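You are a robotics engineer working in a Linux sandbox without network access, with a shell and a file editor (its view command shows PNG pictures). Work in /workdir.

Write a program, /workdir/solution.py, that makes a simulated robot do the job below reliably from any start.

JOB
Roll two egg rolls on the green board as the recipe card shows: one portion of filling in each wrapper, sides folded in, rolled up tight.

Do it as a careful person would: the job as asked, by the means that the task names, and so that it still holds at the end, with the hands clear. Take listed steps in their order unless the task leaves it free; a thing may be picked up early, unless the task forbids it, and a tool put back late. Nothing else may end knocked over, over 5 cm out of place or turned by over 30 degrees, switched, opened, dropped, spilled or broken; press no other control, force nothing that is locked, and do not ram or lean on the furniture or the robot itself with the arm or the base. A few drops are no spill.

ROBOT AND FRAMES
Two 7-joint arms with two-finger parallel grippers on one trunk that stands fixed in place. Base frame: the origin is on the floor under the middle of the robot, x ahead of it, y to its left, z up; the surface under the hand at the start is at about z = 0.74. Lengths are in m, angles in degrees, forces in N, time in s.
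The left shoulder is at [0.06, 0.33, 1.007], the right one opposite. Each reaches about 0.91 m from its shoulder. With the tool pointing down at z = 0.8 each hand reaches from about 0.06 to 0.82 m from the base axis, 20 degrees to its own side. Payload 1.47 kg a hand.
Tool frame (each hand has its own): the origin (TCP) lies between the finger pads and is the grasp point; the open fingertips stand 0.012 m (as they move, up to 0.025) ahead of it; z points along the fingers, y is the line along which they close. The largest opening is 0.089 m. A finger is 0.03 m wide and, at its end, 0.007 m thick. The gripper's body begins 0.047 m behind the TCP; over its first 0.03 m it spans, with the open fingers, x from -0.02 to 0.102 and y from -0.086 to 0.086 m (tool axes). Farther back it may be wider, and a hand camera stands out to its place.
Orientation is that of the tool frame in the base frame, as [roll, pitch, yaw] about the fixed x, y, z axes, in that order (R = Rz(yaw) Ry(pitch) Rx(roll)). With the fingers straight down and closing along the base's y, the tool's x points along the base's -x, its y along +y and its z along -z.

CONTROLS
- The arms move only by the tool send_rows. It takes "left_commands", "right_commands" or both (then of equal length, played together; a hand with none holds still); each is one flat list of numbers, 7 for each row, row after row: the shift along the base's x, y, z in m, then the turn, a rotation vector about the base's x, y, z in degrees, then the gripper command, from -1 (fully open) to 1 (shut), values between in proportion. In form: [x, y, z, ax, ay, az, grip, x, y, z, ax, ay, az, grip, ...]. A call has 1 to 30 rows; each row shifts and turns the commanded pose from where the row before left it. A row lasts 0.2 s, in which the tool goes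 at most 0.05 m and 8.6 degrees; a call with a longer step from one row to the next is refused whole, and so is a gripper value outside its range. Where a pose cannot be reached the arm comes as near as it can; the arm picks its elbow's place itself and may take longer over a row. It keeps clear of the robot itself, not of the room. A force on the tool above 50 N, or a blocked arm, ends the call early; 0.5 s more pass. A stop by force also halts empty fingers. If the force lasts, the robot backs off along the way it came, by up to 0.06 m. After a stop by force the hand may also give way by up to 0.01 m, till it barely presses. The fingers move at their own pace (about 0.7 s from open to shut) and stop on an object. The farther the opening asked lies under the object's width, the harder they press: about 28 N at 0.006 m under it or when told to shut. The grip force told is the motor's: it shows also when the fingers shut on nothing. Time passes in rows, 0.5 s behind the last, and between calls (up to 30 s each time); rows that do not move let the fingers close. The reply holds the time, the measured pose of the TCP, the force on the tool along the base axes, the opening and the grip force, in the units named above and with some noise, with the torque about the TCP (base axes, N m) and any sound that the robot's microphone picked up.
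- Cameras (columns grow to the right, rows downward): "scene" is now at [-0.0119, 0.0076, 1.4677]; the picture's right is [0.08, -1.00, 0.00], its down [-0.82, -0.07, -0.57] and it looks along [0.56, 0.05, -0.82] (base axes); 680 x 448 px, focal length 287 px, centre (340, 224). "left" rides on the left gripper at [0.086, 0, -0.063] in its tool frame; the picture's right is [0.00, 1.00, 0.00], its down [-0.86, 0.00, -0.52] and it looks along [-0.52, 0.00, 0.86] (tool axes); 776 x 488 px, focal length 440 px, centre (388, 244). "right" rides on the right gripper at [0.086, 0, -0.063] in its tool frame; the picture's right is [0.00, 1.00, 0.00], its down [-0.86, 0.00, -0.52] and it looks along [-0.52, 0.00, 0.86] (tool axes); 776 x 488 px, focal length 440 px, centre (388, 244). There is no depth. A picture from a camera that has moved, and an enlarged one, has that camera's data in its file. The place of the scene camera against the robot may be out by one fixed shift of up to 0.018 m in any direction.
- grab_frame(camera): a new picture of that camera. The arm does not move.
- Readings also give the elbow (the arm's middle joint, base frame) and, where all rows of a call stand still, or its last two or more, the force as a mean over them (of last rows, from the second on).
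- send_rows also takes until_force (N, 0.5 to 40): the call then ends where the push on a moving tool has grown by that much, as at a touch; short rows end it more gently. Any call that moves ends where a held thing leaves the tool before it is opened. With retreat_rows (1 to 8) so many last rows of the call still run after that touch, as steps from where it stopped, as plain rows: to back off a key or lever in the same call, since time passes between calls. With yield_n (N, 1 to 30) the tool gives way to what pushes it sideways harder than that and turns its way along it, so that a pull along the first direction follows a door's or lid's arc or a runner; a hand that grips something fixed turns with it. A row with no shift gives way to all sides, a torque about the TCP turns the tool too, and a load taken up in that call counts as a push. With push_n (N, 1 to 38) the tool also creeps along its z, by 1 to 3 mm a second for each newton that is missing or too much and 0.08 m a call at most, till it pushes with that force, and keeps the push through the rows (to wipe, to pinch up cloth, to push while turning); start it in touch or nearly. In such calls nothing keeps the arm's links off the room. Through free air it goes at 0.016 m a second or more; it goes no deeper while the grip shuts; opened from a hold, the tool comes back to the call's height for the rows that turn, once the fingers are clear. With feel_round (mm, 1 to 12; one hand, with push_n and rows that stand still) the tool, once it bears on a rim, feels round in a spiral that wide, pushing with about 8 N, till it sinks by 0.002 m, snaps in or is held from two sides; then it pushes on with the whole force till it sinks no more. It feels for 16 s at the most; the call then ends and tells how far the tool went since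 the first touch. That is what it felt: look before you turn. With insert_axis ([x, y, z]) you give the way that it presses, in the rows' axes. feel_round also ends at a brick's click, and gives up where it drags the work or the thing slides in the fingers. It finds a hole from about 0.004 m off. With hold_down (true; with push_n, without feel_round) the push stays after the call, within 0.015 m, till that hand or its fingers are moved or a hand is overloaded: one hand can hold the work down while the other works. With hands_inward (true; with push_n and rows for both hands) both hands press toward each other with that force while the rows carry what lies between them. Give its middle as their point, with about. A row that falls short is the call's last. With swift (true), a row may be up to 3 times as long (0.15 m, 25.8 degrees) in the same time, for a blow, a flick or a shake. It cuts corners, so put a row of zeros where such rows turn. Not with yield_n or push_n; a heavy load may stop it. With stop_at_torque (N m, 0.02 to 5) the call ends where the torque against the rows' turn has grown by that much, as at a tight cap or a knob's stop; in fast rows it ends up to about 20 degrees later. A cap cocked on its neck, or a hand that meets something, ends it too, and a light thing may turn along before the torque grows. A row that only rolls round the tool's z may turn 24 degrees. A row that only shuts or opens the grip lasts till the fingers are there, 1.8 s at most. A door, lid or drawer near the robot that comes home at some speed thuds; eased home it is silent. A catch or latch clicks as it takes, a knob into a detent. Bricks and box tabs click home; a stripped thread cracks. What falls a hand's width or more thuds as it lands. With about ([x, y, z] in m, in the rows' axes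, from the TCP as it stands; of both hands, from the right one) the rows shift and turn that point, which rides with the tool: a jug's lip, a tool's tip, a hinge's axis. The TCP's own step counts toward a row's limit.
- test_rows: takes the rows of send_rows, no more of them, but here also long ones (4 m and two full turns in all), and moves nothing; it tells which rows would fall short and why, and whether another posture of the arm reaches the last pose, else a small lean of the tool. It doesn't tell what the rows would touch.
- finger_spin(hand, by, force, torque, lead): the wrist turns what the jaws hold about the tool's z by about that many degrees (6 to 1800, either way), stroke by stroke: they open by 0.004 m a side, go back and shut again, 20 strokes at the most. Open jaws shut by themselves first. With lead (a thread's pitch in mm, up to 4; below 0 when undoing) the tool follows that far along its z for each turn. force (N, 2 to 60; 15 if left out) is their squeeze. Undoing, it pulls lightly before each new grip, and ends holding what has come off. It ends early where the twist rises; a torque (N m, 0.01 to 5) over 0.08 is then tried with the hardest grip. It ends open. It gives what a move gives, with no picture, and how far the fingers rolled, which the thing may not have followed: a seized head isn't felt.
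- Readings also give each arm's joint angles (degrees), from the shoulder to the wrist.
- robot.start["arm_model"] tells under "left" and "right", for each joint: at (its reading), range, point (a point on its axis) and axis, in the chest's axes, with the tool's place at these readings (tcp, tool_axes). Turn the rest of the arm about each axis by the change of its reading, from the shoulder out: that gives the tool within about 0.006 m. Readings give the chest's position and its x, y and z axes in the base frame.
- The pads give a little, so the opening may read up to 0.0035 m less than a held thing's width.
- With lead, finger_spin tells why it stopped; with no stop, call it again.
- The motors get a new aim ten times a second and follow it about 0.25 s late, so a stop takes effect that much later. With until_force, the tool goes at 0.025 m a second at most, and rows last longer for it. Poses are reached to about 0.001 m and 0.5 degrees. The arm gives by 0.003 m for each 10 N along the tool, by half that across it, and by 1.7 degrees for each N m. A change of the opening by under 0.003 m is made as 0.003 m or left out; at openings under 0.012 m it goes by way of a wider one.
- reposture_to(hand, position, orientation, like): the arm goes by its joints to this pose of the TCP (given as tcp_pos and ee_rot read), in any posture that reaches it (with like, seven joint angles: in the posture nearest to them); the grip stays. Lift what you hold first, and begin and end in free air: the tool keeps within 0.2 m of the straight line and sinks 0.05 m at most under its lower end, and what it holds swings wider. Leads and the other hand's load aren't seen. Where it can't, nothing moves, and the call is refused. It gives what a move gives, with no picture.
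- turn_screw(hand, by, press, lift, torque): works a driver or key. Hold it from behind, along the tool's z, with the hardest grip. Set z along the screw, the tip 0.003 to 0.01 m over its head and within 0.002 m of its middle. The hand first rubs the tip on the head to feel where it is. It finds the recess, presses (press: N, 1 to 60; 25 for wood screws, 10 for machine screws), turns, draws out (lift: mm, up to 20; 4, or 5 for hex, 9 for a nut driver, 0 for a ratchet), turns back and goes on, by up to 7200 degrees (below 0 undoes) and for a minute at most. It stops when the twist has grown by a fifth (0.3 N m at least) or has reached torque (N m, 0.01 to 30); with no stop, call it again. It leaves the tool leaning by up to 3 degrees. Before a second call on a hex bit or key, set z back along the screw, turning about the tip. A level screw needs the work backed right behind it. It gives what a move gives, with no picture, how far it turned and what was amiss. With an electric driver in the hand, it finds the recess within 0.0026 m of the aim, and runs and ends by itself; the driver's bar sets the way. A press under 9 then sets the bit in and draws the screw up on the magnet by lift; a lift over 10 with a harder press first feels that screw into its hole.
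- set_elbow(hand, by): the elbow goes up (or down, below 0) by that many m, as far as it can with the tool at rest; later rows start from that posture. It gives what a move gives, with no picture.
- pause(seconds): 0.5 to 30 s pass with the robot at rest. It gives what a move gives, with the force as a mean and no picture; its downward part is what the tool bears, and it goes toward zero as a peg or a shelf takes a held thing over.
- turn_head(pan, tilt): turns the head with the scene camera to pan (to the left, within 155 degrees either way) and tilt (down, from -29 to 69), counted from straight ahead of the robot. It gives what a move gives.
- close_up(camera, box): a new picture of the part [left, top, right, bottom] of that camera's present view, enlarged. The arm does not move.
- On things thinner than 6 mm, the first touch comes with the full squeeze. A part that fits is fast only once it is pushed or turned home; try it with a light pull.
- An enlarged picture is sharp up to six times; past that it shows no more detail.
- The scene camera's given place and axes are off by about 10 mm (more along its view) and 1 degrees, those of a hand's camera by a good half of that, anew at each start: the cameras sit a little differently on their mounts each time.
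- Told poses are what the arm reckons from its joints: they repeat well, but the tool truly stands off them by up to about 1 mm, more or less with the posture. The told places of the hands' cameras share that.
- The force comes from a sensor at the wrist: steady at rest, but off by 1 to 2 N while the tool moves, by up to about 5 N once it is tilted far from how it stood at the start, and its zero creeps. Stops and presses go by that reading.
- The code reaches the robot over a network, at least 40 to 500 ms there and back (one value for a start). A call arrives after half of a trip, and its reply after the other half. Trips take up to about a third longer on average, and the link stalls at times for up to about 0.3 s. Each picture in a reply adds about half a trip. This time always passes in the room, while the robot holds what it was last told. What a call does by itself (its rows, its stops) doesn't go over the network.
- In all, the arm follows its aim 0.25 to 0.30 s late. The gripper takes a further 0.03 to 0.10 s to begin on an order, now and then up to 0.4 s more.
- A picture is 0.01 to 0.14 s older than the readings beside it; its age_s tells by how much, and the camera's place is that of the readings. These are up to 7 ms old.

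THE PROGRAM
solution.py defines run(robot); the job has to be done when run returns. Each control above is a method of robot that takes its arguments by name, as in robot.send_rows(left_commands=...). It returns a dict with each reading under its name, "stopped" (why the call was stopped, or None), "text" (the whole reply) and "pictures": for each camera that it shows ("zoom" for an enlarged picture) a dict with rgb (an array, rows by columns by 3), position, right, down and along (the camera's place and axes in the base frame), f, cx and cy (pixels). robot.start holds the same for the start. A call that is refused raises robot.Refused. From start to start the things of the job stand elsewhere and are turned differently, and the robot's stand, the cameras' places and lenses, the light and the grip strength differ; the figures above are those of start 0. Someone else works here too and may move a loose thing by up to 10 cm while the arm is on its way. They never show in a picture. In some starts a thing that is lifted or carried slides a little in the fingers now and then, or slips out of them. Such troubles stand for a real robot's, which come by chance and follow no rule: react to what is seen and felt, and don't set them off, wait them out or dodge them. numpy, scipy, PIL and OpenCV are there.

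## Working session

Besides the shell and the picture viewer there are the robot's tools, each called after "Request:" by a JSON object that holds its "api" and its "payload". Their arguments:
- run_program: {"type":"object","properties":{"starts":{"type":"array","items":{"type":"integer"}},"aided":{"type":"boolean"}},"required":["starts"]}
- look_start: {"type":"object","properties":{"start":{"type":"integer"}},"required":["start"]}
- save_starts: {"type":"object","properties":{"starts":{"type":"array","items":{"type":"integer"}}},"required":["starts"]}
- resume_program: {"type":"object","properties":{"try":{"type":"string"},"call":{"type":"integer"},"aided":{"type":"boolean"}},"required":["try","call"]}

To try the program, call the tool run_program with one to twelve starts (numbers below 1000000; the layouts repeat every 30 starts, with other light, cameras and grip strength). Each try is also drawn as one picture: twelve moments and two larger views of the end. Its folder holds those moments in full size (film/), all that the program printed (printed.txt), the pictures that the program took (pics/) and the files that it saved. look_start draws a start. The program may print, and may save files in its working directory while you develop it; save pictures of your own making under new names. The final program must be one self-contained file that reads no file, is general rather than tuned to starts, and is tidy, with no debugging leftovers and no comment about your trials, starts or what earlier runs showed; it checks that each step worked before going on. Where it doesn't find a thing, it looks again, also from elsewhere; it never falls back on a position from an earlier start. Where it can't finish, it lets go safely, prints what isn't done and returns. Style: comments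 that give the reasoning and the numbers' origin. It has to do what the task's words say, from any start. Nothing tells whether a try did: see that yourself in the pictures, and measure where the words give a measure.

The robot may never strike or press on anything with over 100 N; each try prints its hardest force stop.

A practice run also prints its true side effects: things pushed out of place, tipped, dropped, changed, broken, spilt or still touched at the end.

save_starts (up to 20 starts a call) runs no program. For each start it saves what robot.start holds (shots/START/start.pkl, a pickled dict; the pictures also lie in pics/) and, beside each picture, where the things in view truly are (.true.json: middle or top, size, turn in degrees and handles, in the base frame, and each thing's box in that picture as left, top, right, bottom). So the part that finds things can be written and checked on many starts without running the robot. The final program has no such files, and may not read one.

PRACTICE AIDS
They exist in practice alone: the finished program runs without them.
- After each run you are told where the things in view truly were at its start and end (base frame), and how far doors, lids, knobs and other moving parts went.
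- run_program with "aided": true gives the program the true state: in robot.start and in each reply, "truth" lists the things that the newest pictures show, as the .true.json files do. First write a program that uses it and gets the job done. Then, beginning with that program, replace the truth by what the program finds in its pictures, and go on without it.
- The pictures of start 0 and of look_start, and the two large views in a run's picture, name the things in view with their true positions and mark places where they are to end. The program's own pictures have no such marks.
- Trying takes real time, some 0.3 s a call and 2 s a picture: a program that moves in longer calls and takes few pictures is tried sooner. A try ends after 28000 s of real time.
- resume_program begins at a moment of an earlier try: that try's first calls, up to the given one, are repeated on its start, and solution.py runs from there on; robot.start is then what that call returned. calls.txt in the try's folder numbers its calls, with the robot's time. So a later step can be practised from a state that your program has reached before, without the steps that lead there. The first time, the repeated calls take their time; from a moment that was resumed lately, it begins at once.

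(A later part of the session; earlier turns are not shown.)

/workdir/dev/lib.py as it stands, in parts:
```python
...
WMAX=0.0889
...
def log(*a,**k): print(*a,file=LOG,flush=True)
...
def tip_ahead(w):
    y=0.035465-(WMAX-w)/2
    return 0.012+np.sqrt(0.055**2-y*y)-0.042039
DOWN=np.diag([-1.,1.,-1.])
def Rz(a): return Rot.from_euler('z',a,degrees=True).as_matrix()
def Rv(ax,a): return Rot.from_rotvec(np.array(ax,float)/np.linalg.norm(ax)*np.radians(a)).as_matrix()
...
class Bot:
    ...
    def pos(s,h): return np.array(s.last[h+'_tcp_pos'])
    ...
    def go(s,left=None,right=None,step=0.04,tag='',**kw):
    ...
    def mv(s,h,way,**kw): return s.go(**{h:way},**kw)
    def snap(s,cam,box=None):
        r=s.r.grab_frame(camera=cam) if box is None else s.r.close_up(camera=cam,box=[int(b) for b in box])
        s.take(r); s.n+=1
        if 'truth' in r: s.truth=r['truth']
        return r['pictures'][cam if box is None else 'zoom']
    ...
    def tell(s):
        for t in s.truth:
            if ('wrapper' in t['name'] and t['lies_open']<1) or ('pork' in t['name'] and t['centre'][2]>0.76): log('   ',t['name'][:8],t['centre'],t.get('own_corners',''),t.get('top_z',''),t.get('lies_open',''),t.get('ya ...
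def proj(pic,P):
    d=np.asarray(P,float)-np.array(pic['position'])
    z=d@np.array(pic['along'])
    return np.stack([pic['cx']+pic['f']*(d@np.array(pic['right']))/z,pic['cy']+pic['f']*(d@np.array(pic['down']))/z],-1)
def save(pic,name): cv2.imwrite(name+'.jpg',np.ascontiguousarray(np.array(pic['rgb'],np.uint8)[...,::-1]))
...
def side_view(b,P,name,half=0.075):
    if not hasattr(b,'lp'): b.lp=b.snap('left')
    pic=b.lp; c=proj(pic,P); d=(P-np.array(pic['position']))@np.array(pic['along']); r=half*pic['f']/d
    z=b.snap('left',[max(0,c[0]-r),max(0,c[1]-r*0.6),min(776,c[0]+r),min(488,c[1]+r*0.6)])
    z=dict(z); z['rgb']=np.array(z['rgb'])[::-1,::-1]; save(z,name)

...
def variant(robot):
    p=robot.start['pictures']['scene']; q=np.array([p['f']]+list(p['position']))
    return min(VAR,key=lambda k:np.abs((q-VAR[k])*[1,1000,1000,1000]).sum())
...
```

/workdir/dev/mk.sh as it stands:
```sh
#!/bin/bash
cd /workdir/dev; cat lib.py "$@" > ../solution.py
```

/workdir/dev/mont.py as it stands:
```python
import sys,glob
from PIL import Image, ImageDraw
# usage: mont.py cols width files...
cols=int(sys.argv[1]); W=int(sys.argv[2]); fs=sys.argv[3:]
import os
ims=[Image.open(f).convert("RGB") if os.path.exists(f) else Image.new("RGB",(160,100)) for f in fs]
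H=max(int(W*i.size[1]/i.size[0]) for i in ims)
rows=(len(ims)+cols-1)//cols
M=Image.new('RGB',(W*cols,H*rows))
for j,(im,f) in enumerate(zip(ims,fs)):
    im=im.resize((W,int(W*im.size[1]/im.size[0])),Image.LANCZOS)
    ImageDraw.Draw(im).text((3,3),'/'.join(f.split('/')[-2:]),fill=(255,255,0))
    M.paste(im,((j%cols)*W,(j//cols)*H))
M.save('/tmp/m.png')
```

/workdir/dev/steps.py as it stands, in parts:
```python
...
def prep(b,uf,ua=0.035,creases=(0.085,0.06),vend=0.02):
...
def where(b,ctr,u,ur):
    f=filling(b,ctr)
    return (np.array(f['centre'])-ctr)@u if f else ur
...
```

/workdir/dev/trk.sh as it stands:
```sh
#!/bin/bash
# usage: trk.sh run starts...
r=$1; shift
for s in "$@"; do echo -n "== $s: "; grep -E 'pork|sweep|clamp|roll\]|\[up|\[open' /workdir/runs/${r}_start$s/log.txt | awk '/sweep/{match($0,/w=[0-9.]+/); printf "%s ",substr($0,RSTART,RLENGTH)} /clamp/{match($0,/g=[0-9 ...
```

```bash
cd /workdir; r=runs/020_start217; cut -c1-150 $r/log.txt | grep -v square; python3 dev/mont.py 4 480 $r/{g0,g1,g2,g3,g9,h0,h1,h2,h3,h9,t}.jpg
```

```text
3 [over] t=106.7 real=2 r p=[0.5007, -0.0207, 0.8235] rot=[-179.8, -72.0, -0.9] F=[1.0, 0.7, -0.8] w=0.0551 g=0.1 T=[0.0, -0.13, -0.06]  
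4 [touch] t=108.7 real=8 r p=[0.5015, -0.0204, 0.806] rot=[-179.5, -72.0, -1.2] F=[0.8, 1.1, 0.9] w=0.0551 g=0.2 T=[0.05, -0.13, -0.06] stopped in row
5 [press] t=110.0 real=8 r p=[0.502, -0.0202, 0.8053] rot=[-178.8, -72.3, -2.0] F=[0.9, 1.1, 5.2] w=0.0551 g=0.1 T=[0.08, -0.2, -0.07]  
7 [roll] t=113.5 real=24 r p=[0.5463, -0.0201, 0.8007] rot=[-178.0, -72.1, -2.7] F=[1.1, 1.7, 6.2] w=0.0556 g=0.2 T=[0.18, -0.06, -0.12]  
    pork fil [0.535, -0.021, 0.771]    -91.0 22
9 [roll] t=116.9 real=29 r p=[0.5963, -0.0231, 0.7913] rot=[-180.0, -71.8, -0.8] F=[0.4, 0.5, 5.6] w=0.0556 g=0.4 T=[-0.09, 0.17, -0.08]  
11 [roll] t=120.3 real=26 r p=[0.6268, -0.0233, 0.7914] rot=[-179.4, -71.6, -1.3] F=[0.2, -0.1, 5.8] w=0.0551 g=0.0 T=[0.04, 0.27, 0.0]  
13 [up] t=122.8 real=9 r p=[0.6341, -0.0235, 0.8324] rot=[179.2, -71.8, 0.1] F=[1.1, 0.8, -0.5] w=0.0551 g=0.0 T=[0.0, -0.08, -0.08]  
15 [over] t=124.4 real=2 r p=[0.5619, -0.0215, 0.8244] rot=[-179.0, -72.3, -1.7] F=[0.8, 0.7, -0.4] w=0.0551 g=0.1 T=[0.0, -0.07, -0.06]  
16 [touch] t=126.4 real=11 r p=[0.5625, -0.0219, 0.8059] rot=[-179.5, -72.4, -1.2] F=[1.2, 0.8, 1.7] w=0.0551 g=0.1 T=[-0.07, -0.11, -0.11] stopped in
17 [press] t=127.7 real=11 r p=[0.5629, -0.022, 0.8048] rot=[-179.4, -72.6, -1.3] F=[1.4, 0.2, 4.9] w=0.0556 g=0.6 T=[-0.14, -0.13, -0.09]  
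19 [roll] t=131.1 real=32 r p=[0.6062, -0.0219, 0.7991] rot=[-177.8, -72.3, -2.8] F=[-0.8, 0.3, 6.9] w=0.0556 g=0.3 T=[0.13, 0.04, -0.09]  
21 [roll] t=134.5 real=31 r p=[0.6568, -0.0235, 0.7908] rot=[-178.7, -72.1, -2.0] F=[1.1, 0.8, 3.5] w=0.0551 g=0.0 T=[0.03, 0.05, -0.12]  
23 [roll] t=138.0 real=30 r p=[0.6885, -0.0244, 0.7831] rot=[-178.1, -72.1, -2.7] F=[3.0, 1.1, 5.2] w=0.0551 g=0.0 T=[0.09, 0.22, -0.14]  
25 [up] t=140.4 real=13 r p=[0.6944, -0.0243, 0.8239] rot=[-179.3, -72.3, -1.7] F=[0.9, 0.7, -0.6] w=0.0551 g=0.0 T=[0.0, -0.1, -0.07]  
27 [] t=143.2 real=2 r p=[0.6366, -0.0217, 0.8932] rot=[-179.8, 0.2, 0.1] F=[0.1, 0.4, 0.1] w=0.0551 g=0.0 T=[-0.06, 0.01, 0.0]  
```

View /tmp/m.png

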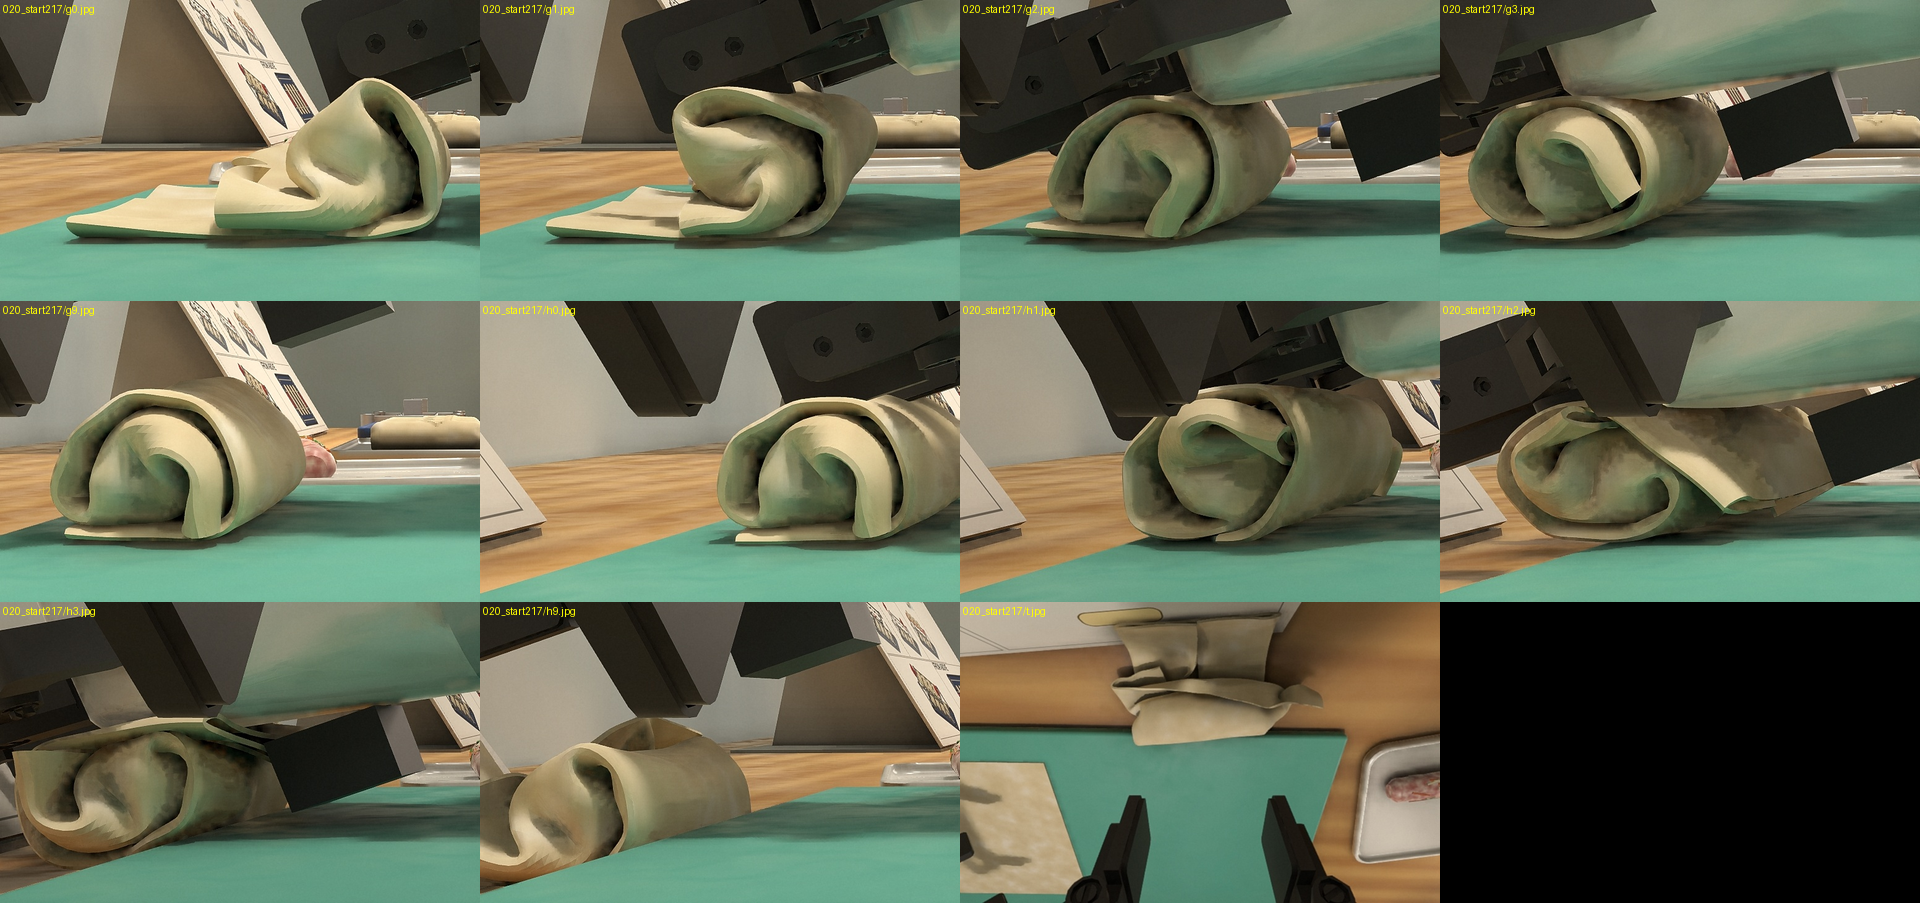

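```bash
cd /workdir; grep square runs/020_start217/log.txt | cut -c1-170
```

```text
    square w [0.529, -0.021, 0.763] [[0.548, 0.006, 0.759], [0.557, -0.114, 0.754], [0.591, -0.017, 0.755], [0.587, -0.019, 0.758]] 0.794 0.29  
    square w [0.541, -0.02, 0.766] [[0.55, 0.004, 0.756], [0.566, -0.112, 0.754], [0.591, -0.017, 0.755], [0.588, -0.018, 0.757]] 0.795 0.24  
    square w [0.558, -0.021, 0.767] [[0.55, 0.004, 0.757], [0.567, -0.112, 0.757], [0.591, -0.018, 0.755], [0.588, -0.018, 0.757]] 0.791 0.17  
    square w [0.571, -0.021, 0.77] [[0.555, 0.004, 0.765], [0.574, -0.112, 0.758], [0.591, -0.018, 0.755], [0.589, -0.017, 0.757]] 0.79 0.15  
    square w [0.565, -0.021, 0.769] [[0.552, 0.004, 0.758], [0.573, -0.111, 0.761], [0.593, -0.019, 0.755], [0.591, -0.017, 0.755]] 0.797 0.16  
    square w [0.565, -0.021, 0.768] [[0.552, 0.004, 0.757], [0.573, -0.112, 0.76], [0.593, -0.018, 0.755], [0.591, -0.017, 0.755]] 0.79 0.16  
    square w [0.586, -0.021, 0.772] [[0.569, 0.003, 0.778], [0.578, -0.11, 0.755], [0.594, -0.018, 0.754], [0.592, -0.016, 0.754]] 0.793 0.16  
    square w [0.612, -0.022, 0.772] [[0.613, 0.003, 0.785], [0.589, -0.108, 0.77], [0.584, -0.018, 0.753], [0.584, -0.017, 0.757]] 0.791 0.19  
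    square w [0.632, -0.022, 0.765] [[0.643, 0.003, 0.775], [0.625, -0.111, 0.771], [0.601, -0.021, 0.77], [0.602, -0.019, 0.774]] 0.786 0.16  
    square w [0.66, -0.019, 0.756] [[0.68, 0.013, 0.757], [0.655, -0.11, 0.776], [0.713, -0.016, 0.779], [0.712, -0.016, 0.78]] 0.785 0.26  
    square w [0.66, -0.019, 0.756] [[0.68, 0.013, 0.757], [0.655, -0.11, 0.776], [0.713, -0.016, 0.779], [0.712, -0.016, 0.78]] 0.785 0.26  
```

```bash
cd /workdir/dev; cat > e15.py <<'EOF'
def run(robot):
    b=Bot(robot)
    b.go(left={'p':[0.35,0.55,1.0]})
    for h,s in(('right',-1),('left',1)):
        b.mv(h,[{'p':[0.5,s*0.15,0.95],'R':Rz(s*90)@DOWN},{'R':Rz(s*179)@DOWN},{'p':[0.55,s*0.15,0.85],'R':Rv([0,1,0],-70)@Rz(180)@DOWN}])
        log(h,b.last[h+'_joint angles'])
        p0=b.pos(h); R0=b.R(h); first=True
        for hd in(-10,0,15,30,45):
            R=Rz(-s*hd)@Rv([0,1,0],-70)@Rz(180)@DOWN
            log('heading inward',hd)
            for y in(-0.1,0,0.1,0.2,0.3,0.36):
                line=''
                for x in(0.26,0.30,0.34,0.38,0.42,0.46,0.5):
                    d=np.array([x,s*y,0.81])-p0; rv=Rot.from_matrix(R@R0.T).as_rotvec(degrees=True)
                    r=robot.test_rows(**{h+'_commands':[float(q) for q in list(d)+list(rv)+[0]]})
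                    t=r['text']
                    line+=' '+('.' if 'short' not in t else 'o' if 'nother posture' in t and 'No other' not in t else 'X')
                    if hd==0 and y in(0,0.3) and x in(0.26,0.38,0.5): print(h,x,y,t[:400])
                log(y,line)
        b.mv(h,[{'p':[0.5,s*0.15,0.95],'R':Rz(s*179)@DOWN},{'p':[0.35,s*0.55,1.0]}])
EOF
./mk.sh steps.py e15.py
```

```text
(no output)
```

Request:
{"api": "run_program", "payload": {"starts": [7], "aided": true}}

```text
start 7: the program ran to its end; ended at 186 s after 427 calls; force stops 0; side effects: none; picture: runs/021_start7/film.png
truly, at the start (base frame, m): square wrapper middle [0.482, 0.239, 0.753], its own corners [[0.375, 0.348, 0.753], [0.373, 0.133, 0.753], [0.588, 0.13, 0.753], [0.59, 0.345, 0.753]], 100% lying open; square wrapper middle [0.479, -0.011, 0.753], its own corners [[0.373, 0.098, 0.753], [0.371, -0.117, 0.753], [0.586, -0.12, 0.753], [0.588, 0.095, 0.753]], 100% lying open; pork filling portion middle [0.499, -0.268, 0.756], turned -78.0 degrees; pork filling portion middle [0.568, -0.253, 0.756], turned -78.0 degrees; square filling dish middle [0.534, -0.261, 0.746], turned -78.0 degrees; green rolling board middle [0.481, 0.114, 0.746], turned -91.0 degrees; mini egg roll middle [0.51, -0.51, 0.757], turned 0.0 degrees; mini egg roll middle [0.39, -0.51, 0.757], turned 0.0 degrees; mini egg roll middle [0.51, -0.562, 0.757], turned 0.0 degrees; recipe card middle [0.783, 0.137, 0.873], turned -86.0 degrees; mini egg roll middle [0.39, -0.562, 0.757], turned 0.0 degrees; small baking sheet middle [0.45, -0.588, 0.745], turned -90.0 degrees; mini egg roll middle [0.51, -0.614, 0.757], turned 0.0 degrees; mini egg roll middle [0.39, -0.614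, 0.757], turned 0.0 degrees
truly, at the end (base frame, m): square wrapper middle [0.482, 0.239, 0.753], its own corners [[0.375, 0.348, 0.753], [0.373, 0.133, 0.753], [0.588, 0.13, 0.753], [0.59, 0.345, 0.753]], 100% lying open; square wrapper middle [0.479, -0.011, 0.753], its own corners [[0.373, 0.098, 0.753], [0.371, -0.117, 0.753], [0.586, -0.12, 0.753], [0.588, 0.095, 0.753]], 100% lying open; pork filling portion middle [0.499, -0.268, 0.756], turned -78.0 degrees; pork filling portion middle [0.568, -0.253, 0.756], turned -78.0 degrees; mini egg roll middle [0.39, -0.562, 0.757], turned 0.0 degrees; mini egg roll middle [0.39, -0.51, 0.757], turned 0.0 degrees; mini egg roll middle [0.39, -0.614, 0.757], turned 0.0 degrees; mini egg roll middle [0.39, -0.666, 0.757], turned 0.0 degrees; small baking sheet middle [0.45, -0.588, 0.745], turned -90.0 degrees; mini egg roll middle [0.51, -0.562, 0.757], turned 0.0 degrees; mini egg roll middle [0.51, -0.51, 0.757], turned 0.0 degrees; mini egg roll middle [0.51, -0.614, 0.757], turned 0.0 degrees; mini egg roll middle [0.51, -0.666, 0.757], turned 0.0 degrees; rack leg middle [0.38, -0.8, 0.783], turned -90.0 degrees; leg block middle [0.38, -0.86, 0.75], turned -90.0 degrees; square filling dish middle [0.534, -0.261, 0.746], turned -78.0 degrees
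right 0.26 0 every row is in reach
right 0.38 0 every row is in reach
right 0.5 0 every row is in reach
right 0.26 0.3 right hand would fall short: row 1 (row 1: the arm would meet the robot's body; short by 0.165 m and 0.0 degrees; no clear posture reaches the last pose from here; it does with the tool turned by [-10.0, 0.0, -28.0] degrees about the base axes)
right 0.38 0.3 right hand would fall short: row 1 (row 1: the arm would meet the robot's body; short by 0.023 m and 0.0 degrees; no clear posture reaches the last pose from here; it does with the tool turned by [-5.0, 0.0, -14.0] degrees about the base axes)
right 0.5 0.3 every row is in reach
left 0.26 0 every row is in reach
left 0.38 0 every row is in reach
left 0.5 0 every row is in reach
left 0.26 0.3 left hand would fall short: row 1 (row 1: joint 4 at its end (1 is at the shoulder); short by 0.128 m and 0.0 degrees; no clear posture reaches the last pose from here; it does with the tool turned by [10.0, 0.0, 28.0] degrees about the base axes)
left 0.38 0.3 left hand would fall short: row 1 (row 1: the arm would meet the robot's body; short by 0.015 m and 0.0 degrees; no clear posture reaches the last pose from here; it does with the tool turned by [5.0, 0.0, 14.0] degrees about the base axes)
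left 0.5 0.3 every row is in reach
```

```bash
cd /workdir; cut -c1-130 runs/021_start7/log.txt
```

```text
1 [] t=2.9 real=2 l p=[0.3497, 0.5504, 0.9988] rot=[-179.8, 0.0, -179.8] F=[0.0, -0.2, -0.3] w=0.0887 g=0.0 T=[0.03, 0.0, 0.0]  
2 [] t=9.8 real=4 r p=[0.5338, -0.1514, 0.883] rot=[179.8, -46.7, 0.3] F=[0.0, 0.6, 0.0] w=0.0887 g=0.1 T=[-0.02, 0.05, 0.02]  
3 [] t=11.5 real=1 r p=[0.5505, -0.1504, 0.85] rot=[-179.8, -70.0, -0.3] F=[0.5, 0.6, 0.2] w=0.0887 g=0.0 T=[0.01, 0.13, 0.04]  
right [76.5, 46.3, -39.9, 147.0, 32.3, -56.4, 27.9]
heading inward -10
-0.1  . . . . . . .
0  . . . . . . .
0.1  . . . . . . .
0.2  o o X . . . .
0.3  X X X o . . .
0.36  X X X X . . .
heading inward 0
-0.1  . . . . . . .
0  . . . . . . .
0.1  . . . . . . .
0.2  o o o o . . .
0.3  X X X X . . .
0.36  X X X X o . .
heading inward 15
-0.1  . . . . . . .
0  . . . . . . .
0.1  o o . . . . .
0.2  X X X . . . .
0.3  X X X X o . .
0.36  X X X X o . .
heading inward 30
-0.1  . . . . . . .
0  . . . . . . .
0.1  X X . . . . .
0.2  X X X o . . .
0.3  X X X o . . .
0.36  o o o o . . .
heading inward 45
-0.1  . . . . . . .
0  . . . . . . .
0.1  X X o . . . .
0.2  X X X o . . .
0.3  X o o . . . .
0.36  o o . . . . .
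4 [] t=94.6 real=3 r p=[0.3515, -0.5499, 0.9995] rot=[180.0, 0.0, 0.9] F=[0.0, 0.2, 0.2] w=0.0887 g=0.1 T=[-0.02, -0.02, 0.01]  
5 [] t=101.7 real=4 l p=[0.5328, 0.1501, 0.8839] rot=[180.0, -46.7, -0.5] F=[-0.8, -0.1, -0.6] w=0.0887 g=0.0 T=[0.01, -0.15, 0.01
6 [] t=103.3 real=1 l p=[0.55, 0.1495, 0.8506] rot=[179.5, -69.9, 0.4] F=[-0.9, 0.1, -1.0] w=0.0887 g=0.1 T=[-0.02, -0.18, -0.02] 
left [71.2, 16.4, -41.4, 142.0, -142.9, 42.8, 173.7]
heading inward -10
-0.1  . . . . . . .
0  . . . . . . .
0.1  . . . . . . .
0.2  . . . . . . .
0.3  X X X . o . .
0.36  X X X X o . .
heading inward 0
-0.1  . . . . . . .
0  . . . . . . .
0.1  . . . . . . .
0.2  o . . . . . .
0.3  X X X X o . .
0.36  X X X X o o o
heading inward 15
-0.1  . . . . . . .
0  . . . . . . .
0.1  . . . . . . .
0.2  X X X o o . o
0.3  X X X X o o o
0.36  X X X X o o o
heading inward 30
-0.1  . . . . . . .
0  . . . . . . .
0.1  . . o . . o o
0.2  X X X o o o o
0.3  X X X o o o o
0.36  o o o o o o o
heading inward 45
-0.1  . . . . . . .
0  . . . o o o o
0.1  X X o o o o o
0.2  X X X o o o o
0.3  X o o o o o o
0.36  o o o o o o o
7 [] t=185.6 real=3 l p=[0.3493, 0.552, 0.9989] rot=[-180.0, -0.1, -1.2] F=[0.0, -0.1, -0.1] w=0.0887 g=0.0 T=[0.01, 0.01, -0.01] 
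```

```bash
cd /workdir/dev; cat >> steps.py <<'EOF'

def topview(pic,ctr,u,v,z,ur=(-0.14,0.16),vr=(-0.1,0.1),res=0.001):
    a=np.arange(ur[0],ur[1],res); c=np.arange(vr[0],vr[1],res)
    P=ctr+a[:,None,None]*u+c[None,:,None]*v; P[...,2]=z
    q=proj(pic,P).astype(np.float32)
    return cv2.remap(np.array(pic['rgb'],np.uint8),q[...,0],q[...,1],cv2.INTER_LINEAR).astype(float),a,c
def packet(b,h,ctr,u,v,name,r=0.019):
    pic=b.snap(h); save(pic,name); cam=np.array(pic['position'])
    def mask(z):
        im,a,c=topview(pic,ctr,u,v,z)
        m=((im[...,1]-im[...,0])/(im[...,1]+im[...,0]+1)<0.2)&(im.sum(-1)>90)
        m[a>0.138]=0; m[a<-0.135]=0
        m=cv2.morphologyEx(m.astype(np.uint8),cv2.MORPH_OPEN,np.ones((3,3)))
        n,lab,st,cen=cv2.connectedComponentsWithStats(m)
        k=1+np.argmax([(lab[:,80:120]==i).sum() for i in range(1,n)])
        return lab==k,a,c
    m,a,c=mask(0.752+r)
    i0=np.argmax(m[:,70:130].mean(1)>0.5); cols=np.where(m[i0+10:i0+30].mean(0)>0.5)[0]; vc=c[cols].mean()
    sel=np.where(np.abs(c-vc)<0.04)[0]; sl,back=np.polyfit(c[sel]-vc,a[np.argmax(m[:,sel],0)],1)
    d=ctr+u*back-cam; el=np.arctan2(cam[2]-0.752-r,d@u); ur=back+r/np.sin(el)
    m,a,c=mask(0.756); sel=np.abs(c-vc)<0.025
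    far=np.median(a[::-1][np.argmax(m[::-1][:,sel],0)])
    log('   packet ur %.4f far %.4f vc %.4f skew %.1f len %.3f'%(ur,far,vc,-np.degrees(np.arctan(sl)),len(cols)*0.001))
    return ur,far,vc,-np.degrees(np.arctan(sl))
def railR(v,yaw,lam): return Rv(v,lam)@Rz(yaw+180)@DOWN
def to_rail(b,h,ctr,u,v,yaw,ur,lam):
    way=[{'p':ctr+u*ur+Z*0.14,'R':Rz(yaw-90)@DOWN,'w':WMAX},{'R':Rz(yaw-179)@DOWN}] if b.R(h)[:,0]@u<0.2 else []
    b.mv(h,way+[{'p':ctr+u*(ur-0.075)+Z*0.10,'R':railR(v,yaw,lam),'w':WMAX}],tag='look')
def rail2(b,h,ctr,u,v,yaw,ur,name,F=6,lam=-72,w=0.055,r=0.019,d0=0.002,adv=0.06,parts=3,ztop=0.042):
    R=railR(v,yaw,lam); zh=R[:,2]; off=R@np.array([-0.015,0,tip_ahead(w)])
    t0=ctr+u*(ur+d0)-off
    b.mv(h,[{'p':t0+Z*0.07,'R':R,'w':w},{'p':t0+Z*(ztop+0.006),'step':0.015}],tag='over')
    b.mv(h,{'p':b.pos(h)-Z*0.03,'n':8},until_force=2.5,tag='touch')
    b.mv(h,{'n':2},push_n=F,insert_axis=[0,0,-1],tag='press'); P=ctr+u*(ur+0.03)+Z*0.02
    if parts>1: side_view(b,P,name+'0'); b.tell()
    for i in range(parts):
        b.mv(h,{'p':b.pos(h)+(u+zh*(1 if i else 0.8))*adv/parts,'n':max(3,int(adv/parts/0.0018))},push_n=F,insert_axis=[0,0,-1],tag='roll'); side_view(b,P,name+str(i+1)); b.tell()
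    b.mv(h,{'p':b.pos(h)+Z*0.045,'n':8},tag='up'); side_view(b,P,name+'9'); b.tell()
def roll_up(b,h,ctr,u,v,yaw,ur,names='ghijk',first=None,lam=-72,w=0.055,F=6,amax=0.062):
    for i,nm in enumerate(names):
        to_rail(b,h,ctr,u,v,yaw,ur,lam)
        if i==0 and first: ur,far=first
        else:
            ur,far,vc,sk=packet(b,h,ctr,u,v,nm+'t'); ctr=ctr+v*vc
            if far-ur<0.03 or far>0.135 or abs(sk)>25: return
        adv=min(amax,far-ur+0.002)
        rail2(b,h,ctr,u,v,yaw,ur,nm,F=F,lam=lam,w=w,adv=adv,parts=3 if i==0 else 2,ztop=0.03 if i==0 and first else 0.042)
        ur+=adv-0.015
    to_rail(b,h,ctr,u,v,yaw,ur,lam); packet(b,h,ctr,u,v,'zt')
EOF
cat > e16.py <<'EOF'
def run(robot):
    b=Bot(robot); k=variant(robot)
    df,w,lam={0:(.02,.055,-72),1:(.02,.075,-72),2:(.028,.055,-72),3:(.028,.075,-72),4:(.036,.075,-72),5:(.045,.075,-72),6:(.014,.075,-72),7:(.028,.065,-64),8:(.060,.075,-72)}[k]
    uf=df-0.1075
    ctr,u,v,yaw,h=prep(b,uf,ua=0.04,creases=(0.085-uf,0.11,0.065) if df<0.05 else (0.085-uf,0.07),vend=0.016)
    uf=where(b,ctr,u,uf)
    roll_up(b,h,ctr,u,v,yaw,uf,first=(uf,0.1075),lam=lam,w=w)
    b.mv(h,{'p':ctr+Z*0.14+u*0.05,'R':Rz(yaw-179)@DOWN}); save(b.snap(h),'t'); b.tell()
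EOF
./mk.sh steps.py e16.py
```

```text
(no output)
```

Request:
{"api": "run_program", "payload": {"starts": [7,37,67,97,127,157,187,217,247], "aided": true}}

```text
start 7: the program ran to its end; ended at 150 s after 76 calls; force stops 0; side effects: none; picture: runs/022_start7/film.png
truly, at the start (base frame, m): square wrapper middle [0.482, 0.239, 0.753], its own corners [[0.375, 0.348, 0.753], [0.373, 0.133, 0.753], [0.588, 0.13, 0.753], [0.59, 0.345, 0.753]], 100% lying open; square wrapper middle [0.479, -0.011, 0.753], its own corners [[0.373, 0.098, 0.753], [0.371, -0.117, 0.753], [0.586, -0.12, 0.753], [0.588, 0.095, 0.753]], 100% lying open; pork filling portion middle [0.499, -0.268, 0.756], turned -78.0 degrees; pork filling portion middle [0.568, -0.253, 0.756], turned -78.0 degrees; square filling dish middle [0.534, -0.261, 0.746], turned -78.0 degrees; green rolling board middle [0.481, 0.114, 0.746], turned -91.0 degrees; mini egg roll middle [0.51, -0.51, 0.757], turned 0.0 degrees; mini egg roll middle [0.39, -0.51, 0.757], turned 0.0 degrees; mini egg roll middle [0.51, -0.562, 0.757], turned 0.0 degrees; recipe card middle [0.783, 0.137, 0.873], turned -86.0 degrees; mini egg roll middle [0.39, -0.562, 0.757], turned 0.0 degrees; small baking sheet middle [0.45, -0.588, 0.745], turned -90.0 degrees; mini egg roll middle [0.51, -0.614, 0.757], turned 0.0 degrees; mini egg roll middle [0.39, -0.614, 0.757], turned 0.0 degrees
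truly, at the end (base frame, m): square wrapper middle [0.483, 0.239, 0.753], its own corners [[0.376, 0.347, 0.753], [0.375, 0.132, 0.753], [0.59, 0.131, 0.753], [0.591, 0.346, 0.753]], 100% lying open; square wrapper middle [0.594, -0.019, 0.754], its own corners [[0.583, 0.007, 0.769], [0.537, -0.086, 0.757], [0.692, -0.025, 0.743], [0.69, -0.027, 0.745]], 45% lying open; pork filling portion middle [0.562, -0.02, 0.771], turned -74.0 degrees; pork filling portion middle [0.568, -0.254, 0.756], turned -78.0 degrees; green rolling board middle [0.483, 0.114, 0.746], turned -90.0 degrees; square filling dish middle [0.534, -0.261, 0.746], turned -78.0 degrees; recipe card middle [0.783, 0.137, 0.873], turned -86.0 degrees

start 37: the program ran to its end; ended at 146 s after 77 calls; force stops 0; side effects: rolling board was pushed out of place; picture: runs/022_start37/film.png
truly, at the start (base frame, m): square wrapper middle [0.482, 0.239, 0.753], its own corners [[0.375, 0.348, 0.753], [0.373, 0.133, 0.753], [0.588, 0.13, 0.753], [0.59, 0.345, 0.753]], 100% lying open; square wrapper middle [0.479, -0.011, 0.753], its own corners [[0.373, 0.098, 0.753], [0.371, -0.117, 0.753], [0.586, -0.12, 0.753], [0.588, 0.095, 0.753]], 100% lying open; pork filling portion middle [0.499, -0.268, 0.756], turned -78.0 degrees; pork filling portion middle [0.568, -0.253, 0.756], turned -78.0 degrees; green rolling board middle [0.481, 0.114, 0.746], turned -91.0 degrees; square filling dish middle [0.534, -0.261, 0.746], turned -78.0 degrees; recipe card middle [0.783, 0.137, 0.873], turned -86.0 degrees
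truly, at the end (base frame, m): square wrapper middle [0.516, 0.247, 0.753], its own corners [[0.399, 0.344, 0.753], [0.419, 0.13, 0.753], [0.633, 0.149, 0.753], [0.613, 0.363, 0.753]], 100% lying open; square wrapper middle [0.589, -0.014, 0.757], its own corners [[0.575, 0.006, 0.76], [0.539, -0.085, 0.769], [0.688, -0.015, 0.755], [0.687, -0.018, 0.757]], 45% lying open; pork filling portion middle [0.564, -0.02, 0.771], turned -96.0 degrees; pork filling portion middle [0.568, -0.253, 0.756], turned -78.0 degrees; green rolling board middle [0.539, 0.123, 0.746], turned -85.0 degrees; square filling dish middle [0.534, -0.261, 0.746], turned -78.0 degrees; recipe card middle [0.783, 0.137, 0.873], turned -86.0 degrees

start 67: the program ran to its end; ended at 127 s after 64 calls; force stops 0; side effects: none; picture: runs/022_start67/film.png
truly, at the start (base frame, m): square wrapper middle [0.482, 0.239, 0.753], its own corners [[0.375, 0.348, 0.753], [0.373, 0.133, 0.753], [0.588, 0.13, 0.753], [0.59, 0.345, 0.753]], 100% lying open; square wrapper middle [0.479, -0.011, 0.753], its own corners [[0.373, 0.098, 0.753], [0.371, -0.117, 0.753], [0.586, -0.12, 0.753], [0.588, 0.095, 0.753]], 100% lying open; pork filling portion middle [0.499, -0.268, 0.756], turned -78.0 degrees; pork filling portion middle [0.568, -0.253, 0.756], turned -78.0 degrees; square filling dish middle [0.534, -0.261, 0.746], turned -78.0 degrees; green rolling board middle [0.481, 0.114, 0.746], turned -91.0 degrees; mini egg roll middle [0.39, -0.51, 0.757], turned 0.0 degrees; recipe card middle [0.783, 0.137, 0.873], turned -86.0 degrees; mini egg roll middle [0.51, -0.51, 0.757], turned 0.0 degrees
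truly, at the end (base frame, m): square wrapper middle [0.484, 0.24, 0.753], its own corners [[0.377, 0.347, 0.753], [0.376, 0.133, 0.753], [0.591, 0.132, 0.753], [0.592, 0.347, 0.753]], 100% lying open; square wrapper middle [0.602, -0.014, 0.755], its own corners [[0.591, 0.027, 0.771], [0.576, -0.077, 0.767], [0.694, -0.013, 0.743], [0.693, -0.015, 0.745]], 41% lying open; pork filling portion middle [0.572, -0.016, 0.77], turned -88.0 degrees; pork filling portion middle [0.568, -0.253, 0.756], turned -78.0 degrees; green rolling board middle [0.485, 0.115, 0.746], turned -90.0 degrees; square filling dish middle [0.534, -0.261, 0.746], turned -78.0 degrees; recipe card middle [0.783, 0.137, 0.873], turned -86.0 degrees

start 97: the program ran to its end; ended at 124 s after 76 calls; force stops 0; side effects: none; picture: runs/022_start97/film.png
truly, at the start (base frame, m): square wrapper middle [0.482, 0.239, 0.753], its own corners [[0.375, 0.348, 0.753], [0.373, 0.133, 0.753], [0.588, 0.13, 0.753], [0.59, 0.345, 0.753]], 100% lying open; square wrapper middle [0.479, -0.011, 0.753], its own corners [[0.373, 0.098, 0.753], [0.371, -0.117, 0.753], [0.586, -0.12, 0.753], [0.588, 0.095, 0.753]], 100% lying open; pork filling portion middle [0.499, -0.268, 0.756], turned -78.0 degrees; pork filling portion middle [0.568, -0.253, 0.756], turned -78.0 degrees; green rolling board middle [0.481, 0.114, 0.746], turned -91.0 degrees; square filling dish middle [0.534, -0.261, 0.746], turned -78.0 degrees; mini egg roll middle [0.39, -0.51, 0.757], turned 0.0 degrees; mini egg roll middle [0.51, -0.51, 0.757], turned 0.0 degrees; recipe card middle [0.783, 0.137, 0.873], turned -86.0 degrees; mini egg roll middle [0.39, -0.562, 0.757], turned 0.0 degrees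; mini egg roll middle [0.51, -0.562, 0.757], turned 0.0 degrees; small baking sheet middle [0.45, -0.588, 0.745], turned -90.0 degrees; mini egg roll middle [0.39, -0.614, 0.757], turned 0.0 degrees; mini egg roll middle [0.51, -0.614, 0.757], turned 0.0 degrees
truly, at the end (base frame, m): square wrapper middle [0.488, 0.241, 0.753], its own corners [[0.379, 0.348, 0.753], [0.382, 0.133, 0.753], [0.597, 0.135, 0.753], [0.594, 0.35, 0.753]], 100% lying open; square wrapper middle [0.593, -0.013, 0.755], its own corners [[0.587, 0.024, 0.76], [0.552, -0.095, 0.758], [0.686, -0.007, 0.743], [0.685, -0.011, 0.745]], 43% lying open; pork filling portion middle [0.57, -0.017, 0.769], turned -94.0 degrees; pork filling portion middle [0.568, -0.253, 0.756], turned -78.0 degrees; green rolling board middle [0.494, 0.118, 0.746], turned -89.0 degrees; square filling dish middle [0.534, -0.261, 0.746], turned -78.0 degrees; recipe card middle [0.783, 0.137, 0.873], turned -86.0 degrees

start 127: the program ran to its end; ended at 95 s after 53 calls; force stops 0; side effects: none; picture: runs/022_start127/film.png
truly, at the start (base frame, m): square wrapper middle [0.482, 0.239, 0.753], its own corners [[0.375, 0.348, 0.753], [0.373, 0.133, 0.753], [0.588, 0.13, 0.753], [0.59, 0.345, 0.753]], 100% lying open; square wrapper middle [0.479, -0.011, 0.753], its own corners [[0.373, 0.098, 0.753], [0.371, -0.117, 0.753], [0.586, -0.12, 0.753], [0.588, 0.095, 0.753]], 100% lying open; pork filling portion middle [0.499, -0.268, 0.756], turned -78.0 degrees; pork filling portion middle [0.568, -0.253, 0.756], turned -78.0 degrees; square filling dish middle [0.534, -0.261, 0.746], turned -78.0 degrees; green rolling board middle [0.481, 0.114, 0.746], turned -91.0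 degrees; mini egg roll middle [0.51, -0.51, 0.757], turned 0.0 degrees; mini egg roll middle [0.39, -0.51, 0.757], turned 0.0 degrees; mini egg roll middle [0.51, -0.562, 0.757], turned 0.0 degrees; mini egg roll middle [0.39, -0.562, 0.757], turned 0.0 degrees
truly, at the end (base frame, m): square wrapper middle [0.482, 0.239, 0.753], its own corners [[0.375, 0.348, 0.753], [0.373, 0.133, 0.753], [0.588, 0.13, 0.753], [0.59, 0.345, 0.753]], 100% lying open; square wrapper middle [0.501, -0.013, 0.759], its own corners [[0.409, 0.01, 0.797], [0.441, -0.034, 0.794], [0.604, -0.009, 0.755], [0.602, -0.015, 0.757]], 49% lying open; pork filling portion middle [0.432, -0.016, 0.765], turned -95.0 degrees; pork filling portion middle [0.568, -0.253, 0.756], turned -78.0 degrees; green rolling board middle [0.481, 0.114, 0.746], turned -91.0 degrees; square filling dish middle [0.534, -0.261, 0.746], turned -78.0 degrees; recipe card middle [0.783, 0.137, 0.873], turned -86.0 degrees

start 157: the program ran to its end; ended at 117 s after 64 calls; force stops 0; side effects: none; picture: runs/022_start157/film.png
truly, at the start (base frame, m): square wrapper middle [0.482, 0.239, 0.753], its own corners [[0.375, 0.348, 0.753], [0.373, 0.133, 0.753], [0.588, 0.13, 0.753], [0.59, 0.345, 0.753]], 100% lying open; square wrapper middle [0.479, -0.011, 0.753], its own corners [[0.373, 0.098, 0.753], [0.371, -0.117, 0.753], [0.586, -0.12, 0.753], [0.588, 0.095, 0.753]], 100% lying open; pork filling portion middle [0.499, -0.268, 0.756], turned -78.0 degrees; pork filling portion middle [0.568, -0.253, 0.756], turned -78.0 degrees; green rolling board middle [0.481, 0.114, 0.746], turned -91.0 degrees; square filling dish middle [0.534, -0.261, 0.746], turned -78.0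 degrees; recipe card middle [0.783, 0.137, 0.873], turned -86.0 degrees; mini egg roll middle [0.39, -0.51, 0.757], turned 0.0 degrees; mini egg roll middle [0.51, -0.51, 0.757], turned 0.0 degrees
truly, at the end (base frame, m): square wrapper middle [0.482, 0.239, 0.753], its own corners [[0.375, 0.348, 0.753], [0.373, 0.133, 0.753], [0.588, 0.13, 0.753], [0.59, 0.345, 0.753]], 100% lying open; square wrapper middle [0.583, 0.018, 0.759], its own corners [[0.496, 0.033, 0.802], [0.528, -0.018, 0.794], [0.676, 0.055, 0.743], [0.676, 0.052, 0.744]], 46% lying open; pork filling portion middle [0.53, -0.004, 0.766], turned -68.0 degrees; pork filling portion middle [0.568, -0.253, 0.756], turned -78.0 degrees; green rolling board middle [0.481, 0.114, 0.746], turned -91.0 degrees; square filling dish middle [0.534, -0.261, 0.746], turned -78.0 degrees; recipe card middle [0.783, 0.137, 0.873], turned -86.0 degrees

start 187: the program ran to its end; ended at 96 s after 54 calls; force stops 0; side effects: none; picture: runs/022_start187/film.png
truly, at the start (base frame, m): square wrapper middle [0.482, 0.239, 0.753], its own corners [[0.375, 0.348, 0.753], [0.373, 0.133, 0.753], [0.588, 0.13, 0.753], [0.59, 0.345, 0.753]], 100% lying open; square wrapper middle [0.479, -0.011, 0.753], its own corners [[0.373, 0.098, 0.753], [0.371, -0.117, 0.753], [0.586, -0.12, 0.753], [0.588, 0.095, 0.753]], 100% lying open; pork filling portion middle [0.499, -0.268, 0.756], turned -78.0 degrees; pork filling portion middle [0.568, -0.253, 0.756], turned -78.0 degrees; square filling dish middle [0.534, -0.261, 0.746], turned -78.0 degrees; green rolling board middle [0.481, 0.114, 0.746], turned -91.0 degrees; mini egg roll middle [0.51, -0.51, 0.757], turned 0.0 degrees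; mini egg roll middle [0.39, -0.51, 0.757], turned 0.0 degrees; recipe card middle [0.783, 0.137, 0.873], turned -86.0 degrees; mini egg roll middle [0.51, -0.562, 0.757], turned 0.0 degrees; mini egg roll middle [0.39, -0.562, 0.757], turned 0.0 degrees; small baking sheet middle [0.45, -0.588, 0.745], turned -90.0 degrees
truly, at the end (base frame, m): square wrapper middle [0.482, 0.239, 0.753], its own corners [[0.375, 0.348, 0.753], [0.373, 0.133, 0.753], [0.588, 0.13, 0.753], [0.59, 0.345, 0.753]], 100% lying open; square wrapper middle [0.495, -0.019, 0.757], its own corners [[0.416, 0.001, 0.791], [0.423, -0.059, 0.801], [0.6, -0.019, 0.755], [0.599, -0.023, 0.757]], 52% lying open; pork filling portion middle [0.401, -0.019, 0.766], turned -84.0 degrees; pork filling portion middle [0.568, -0.253, 0.756], turned -78.0 degrees; green rolling board middle [0.481, 0.114, 0.746], turned -91.0 degrees; square filling dish middle [0.534, -0.261, 0.746], turned -78.0 degrees; recipe card middle [0.783, 0.137, 0.873], turned -86.0 degrees

start 217: the program ran to its end; ended at 94 s after 53 calls; force stops 0; side effects: none; picture: runs/022_start217/film.png
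truly, at the start (base frame, m): square wrapper middle [0.482, 0.239, 0.753], its own corners [[0.375, 0.348, 0.753], [0.373, 0.133, 0.753], [0.588, 0.13, 0.753], [0.59, 0.345, 0.753]], 100% lying open; square wrapper middle [0.479, -0.011, 0.753], its own corners [[0.373, 0.098, 0.753], [0.371, -0.117, 0.753], [0.586, -0.12, 0.753], [0.588, 0.095, 0.753]], 100% lying open; pork filling portion middle [0.499, -0.268, 0.756], turned -78.0 degrees; pork filling portion middle [0.568, -0.253, 0.756], turned -78.0 degrees; green rolling board middle [0.481, 0.114, 0.746], turned -91.0 degrees; square filling dish middle [0.534, -0.261, 0.746], turned -78.0 degrees; recipe card middle [0.783, 0.137, 0.873], turned -86.0 degrees; mini egg roll middle [0.39, -0.51, 0.757], turned 0.0 degrees; mini egg roll middle [0.51, -0.51, 0.757], turned 0.0 degrees
truly, at the end (base frame, m): square wrapper middle [0.482, 0.239, 0.753], its own corners [[0.375, 0.348, 0.753], [0.373, 0.133, 0.753], [0.588, 0.13, 0.753], [0.59, 0.345, 0.753]], 100% lying open; square wrapper middle [0.532, -0.012, 0.759], its own corners [[0.437, 0.017, 0.794], [0.451, -0.049, 0.788], [0.635, -0.005, 0.753], [0.635, -0.011, 0.756]], 50% lying open; pork filling portion middle [0.454, -0.015, 0.765], turned -84.0 degrees; pork filling portion middle [0.568, -0.253, 0.756], turned -78.0 degrees; green rolling board middle [0.481, 0.114, 0.746], turned -91.0 degrees; square filling dish middle [0.534, -0.261, 0.746], turned -78.0 degrees; recipe card middle [0.783, 0.137, 0.873], turned -86.0 degrees

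start 247: the program ran to its end; ended at 101 s after 50 calls; force stops 0; side effects: none; picture: runs/022_start247/film.png
truly, at the start (base frame, m): square wrapper middle [0.482, 0.239, 0.753], its own corners [[0.375, 0.348, 0.753], [0.373, 0.133, 0.753], [0.588, 0.13, 0.753], [0.59, 0.345, 0.753]], 100% lying open; square wrapper middle [0.479, -0.011, 0.753], its own corners [[0.373, 0.098, 0.753], [0.371, -0.117, 0.753], [0.586, -0.12, 0.753], [0.588, 0.095, 0.753]], 100% lying open; pork filling portion middle [0.499, -0.268, 0.756], turned -78.0 degrees; pork filling portion middle [0.568, -0.253, 0.756], turned -78.0 degrees; green rolling board middle [0.481, 0.114, 0.746], turned -91.0 degrees; square filling dish middle [0.534, -0.261, 0.746], turned -78.0 degrees; recipe card middle [0.783, 0.137, 0.873], turned -86.0 degrees
truly, at the end (base frame, m): square wrapper middle [0.482, 0.239, 0.753], its own corners [[0.375, 0.348, 0.753], [0.373, 0.133, 0.753], [0.588, 0.13, 0.753], [0.59, 0.345, 0.753]], 100% lying open; square wrapper middle [0.527, -0.014, 0.76], its own corners [[0.451, -0.021, 0.77], [0.457, -0.029, 0.772], [0.627, 0.01, 0.755], [0.62, -0.006, 0.757]], 48% lying open; pork filling portion middle [0.476, -0.023, 0.765], turned -69.0 degrees; pork filling portion middle [0.568, -0.253, 0.756], turned -78.0 degrees; green rolling board middle [0.481, 0.114, 0.746], turned -91.0 degrees; square filling dish middle [0.534, -0.261, 0.746], turned -78.0 degrees; recipe card middle [0.783, 0.137, 0.873], turned -86.0 degrees
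```

```bash
cd /workdir; dev/trk.sh 022 7 37 67 97 127 157 187 217 247; for s in 7 97; do grep -E 'packet|roll\]' runs/022_start$s/log.txt | sed -E 's/real=.*F=/F=/; s/ w=.*//' | tr '\n' ';' | cut -c1-900; echo; done; fs=""; for s in 7 97 127 157; do for n in c0 g1 g2 g3 g9 h2; do fs="$fs runs/022_start$s/$n.jpg"; done; done; python3 dev/mont.py 6 320 $fs
```

```text
== 7: w=0.0029 392,0 w=0.0029 | 394,0 | | | 394,0 394,1 403,31 416,85 429,161 | 404,61 404,62 428,174 456,95 | 449,111 449,112 5,114 562,115 | 562,111 562,111 
== 37: w=0.0027 391,0 w=0.0027 | 393,0 | | | 393,0 393,1 402,31 412,68 429,157 | 421,140 421,138 449,113 478,34 | 464,78 453,116 495,105 564,71 | 564,71 564,71 
== 67: w=0.0028 401,0 w=0.0028 | 401,0 | | | 402,0 402,1 417,49 433,116 453,175 | 455,171 458,159 511,145 572,145 | 572,141 572,141 
== 97: w=0.0027 4,0 w=0.0027 | 401,0 | | | 401,0 401,1 411,31 426,87 446,152 | 444,151 445,148 473,121 503,21 | 466,153 466,153 509,153 57,153 | 57,152 57,152 
== 127: w=0.0027 408,0 w=0.0031 | 408,0 | | | | 408,1 409,0 419,32 433,63 46,105 | 432,0 432,0 
== 157: w=0.0027 418,0 w=0.0027 | 419,0 | | | 419,1 42,1 434,48 449,99 468,169 | 439,69 429,30 475,32 529,32 | 53,30 53,30 
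== 187: w=0.0032 385,0 w=0.0032 | 387,0 | | | | | 387,0 387,1 394,20 394,32 42,84 | 401,21 401,21 
== 217: w=0.0027 401,0 w=0.0027 | 402,0 | | | | 402,0 403,1 411,31 429,63 468,64 | 454,4 454,3 
== 247: w=0.0028 432,1 w=0.0028 | 434,0 | | | 434,1 434,0 444,30 449,34 483,38 | 476,1 476,1 
41 [roll] t=91.3 F=[0.3, 0.8, 0.9];43 [roll] t=94.9 F=[-1.1, 0.2, 7.2];45 [roll] t=98.5 F=[-0.9, 0.3, 5.0];   packet ur -0.0840 far 0.1050 vc -0.0050 skew 5.7 len 0.099;55 [roll] t=114.5 F=[0.2, 0.6, 5.7];57 [roll] t=119.3 F=[-0.7, 3.1, 8.2];   packet ur -0.0587 far 0.1050 vc -0.0095 skew -8.6 len 0.124;67 [roll] t=135.5 F=[-1.9, 0.7, 5.7];69 [roll] t=140.3 F=[-2.4, 0.8, 7.2];   packet ur 0.0404 far 0.1370 vc 0.0020 skew -11.8 len 0.117;

41 [roll] t=78.1 F=[-0.8, -0.1, 0.8];43 [roll] t=81.0 F=[-1.6, -1.0, 9.5];45 [roll] t=83.9 F=[0.4, -0.5, 4.4];   packet ur -0.0447 far 0.1140 vc -0.0050 skew -0.7 len 0.119;55 [roll] t=96.5 F=[-0.5, -0.9, 6.0];57 [roll] t=100.6 F=[0.6, -0.7, 3.6];   packet ur -0.0471 far 0.1130 vc -0.0050 skew -1.5 len 0.129;67 [roll] t=113.1 F=[-3.3, -1.1, 8.0];69 [roll] t=117.2 F=[-3.3, -0.3, 6.8];   packet ur 0.0545 far 0.1370 vc 0.0025 skew -1.8 len 0.122;
```

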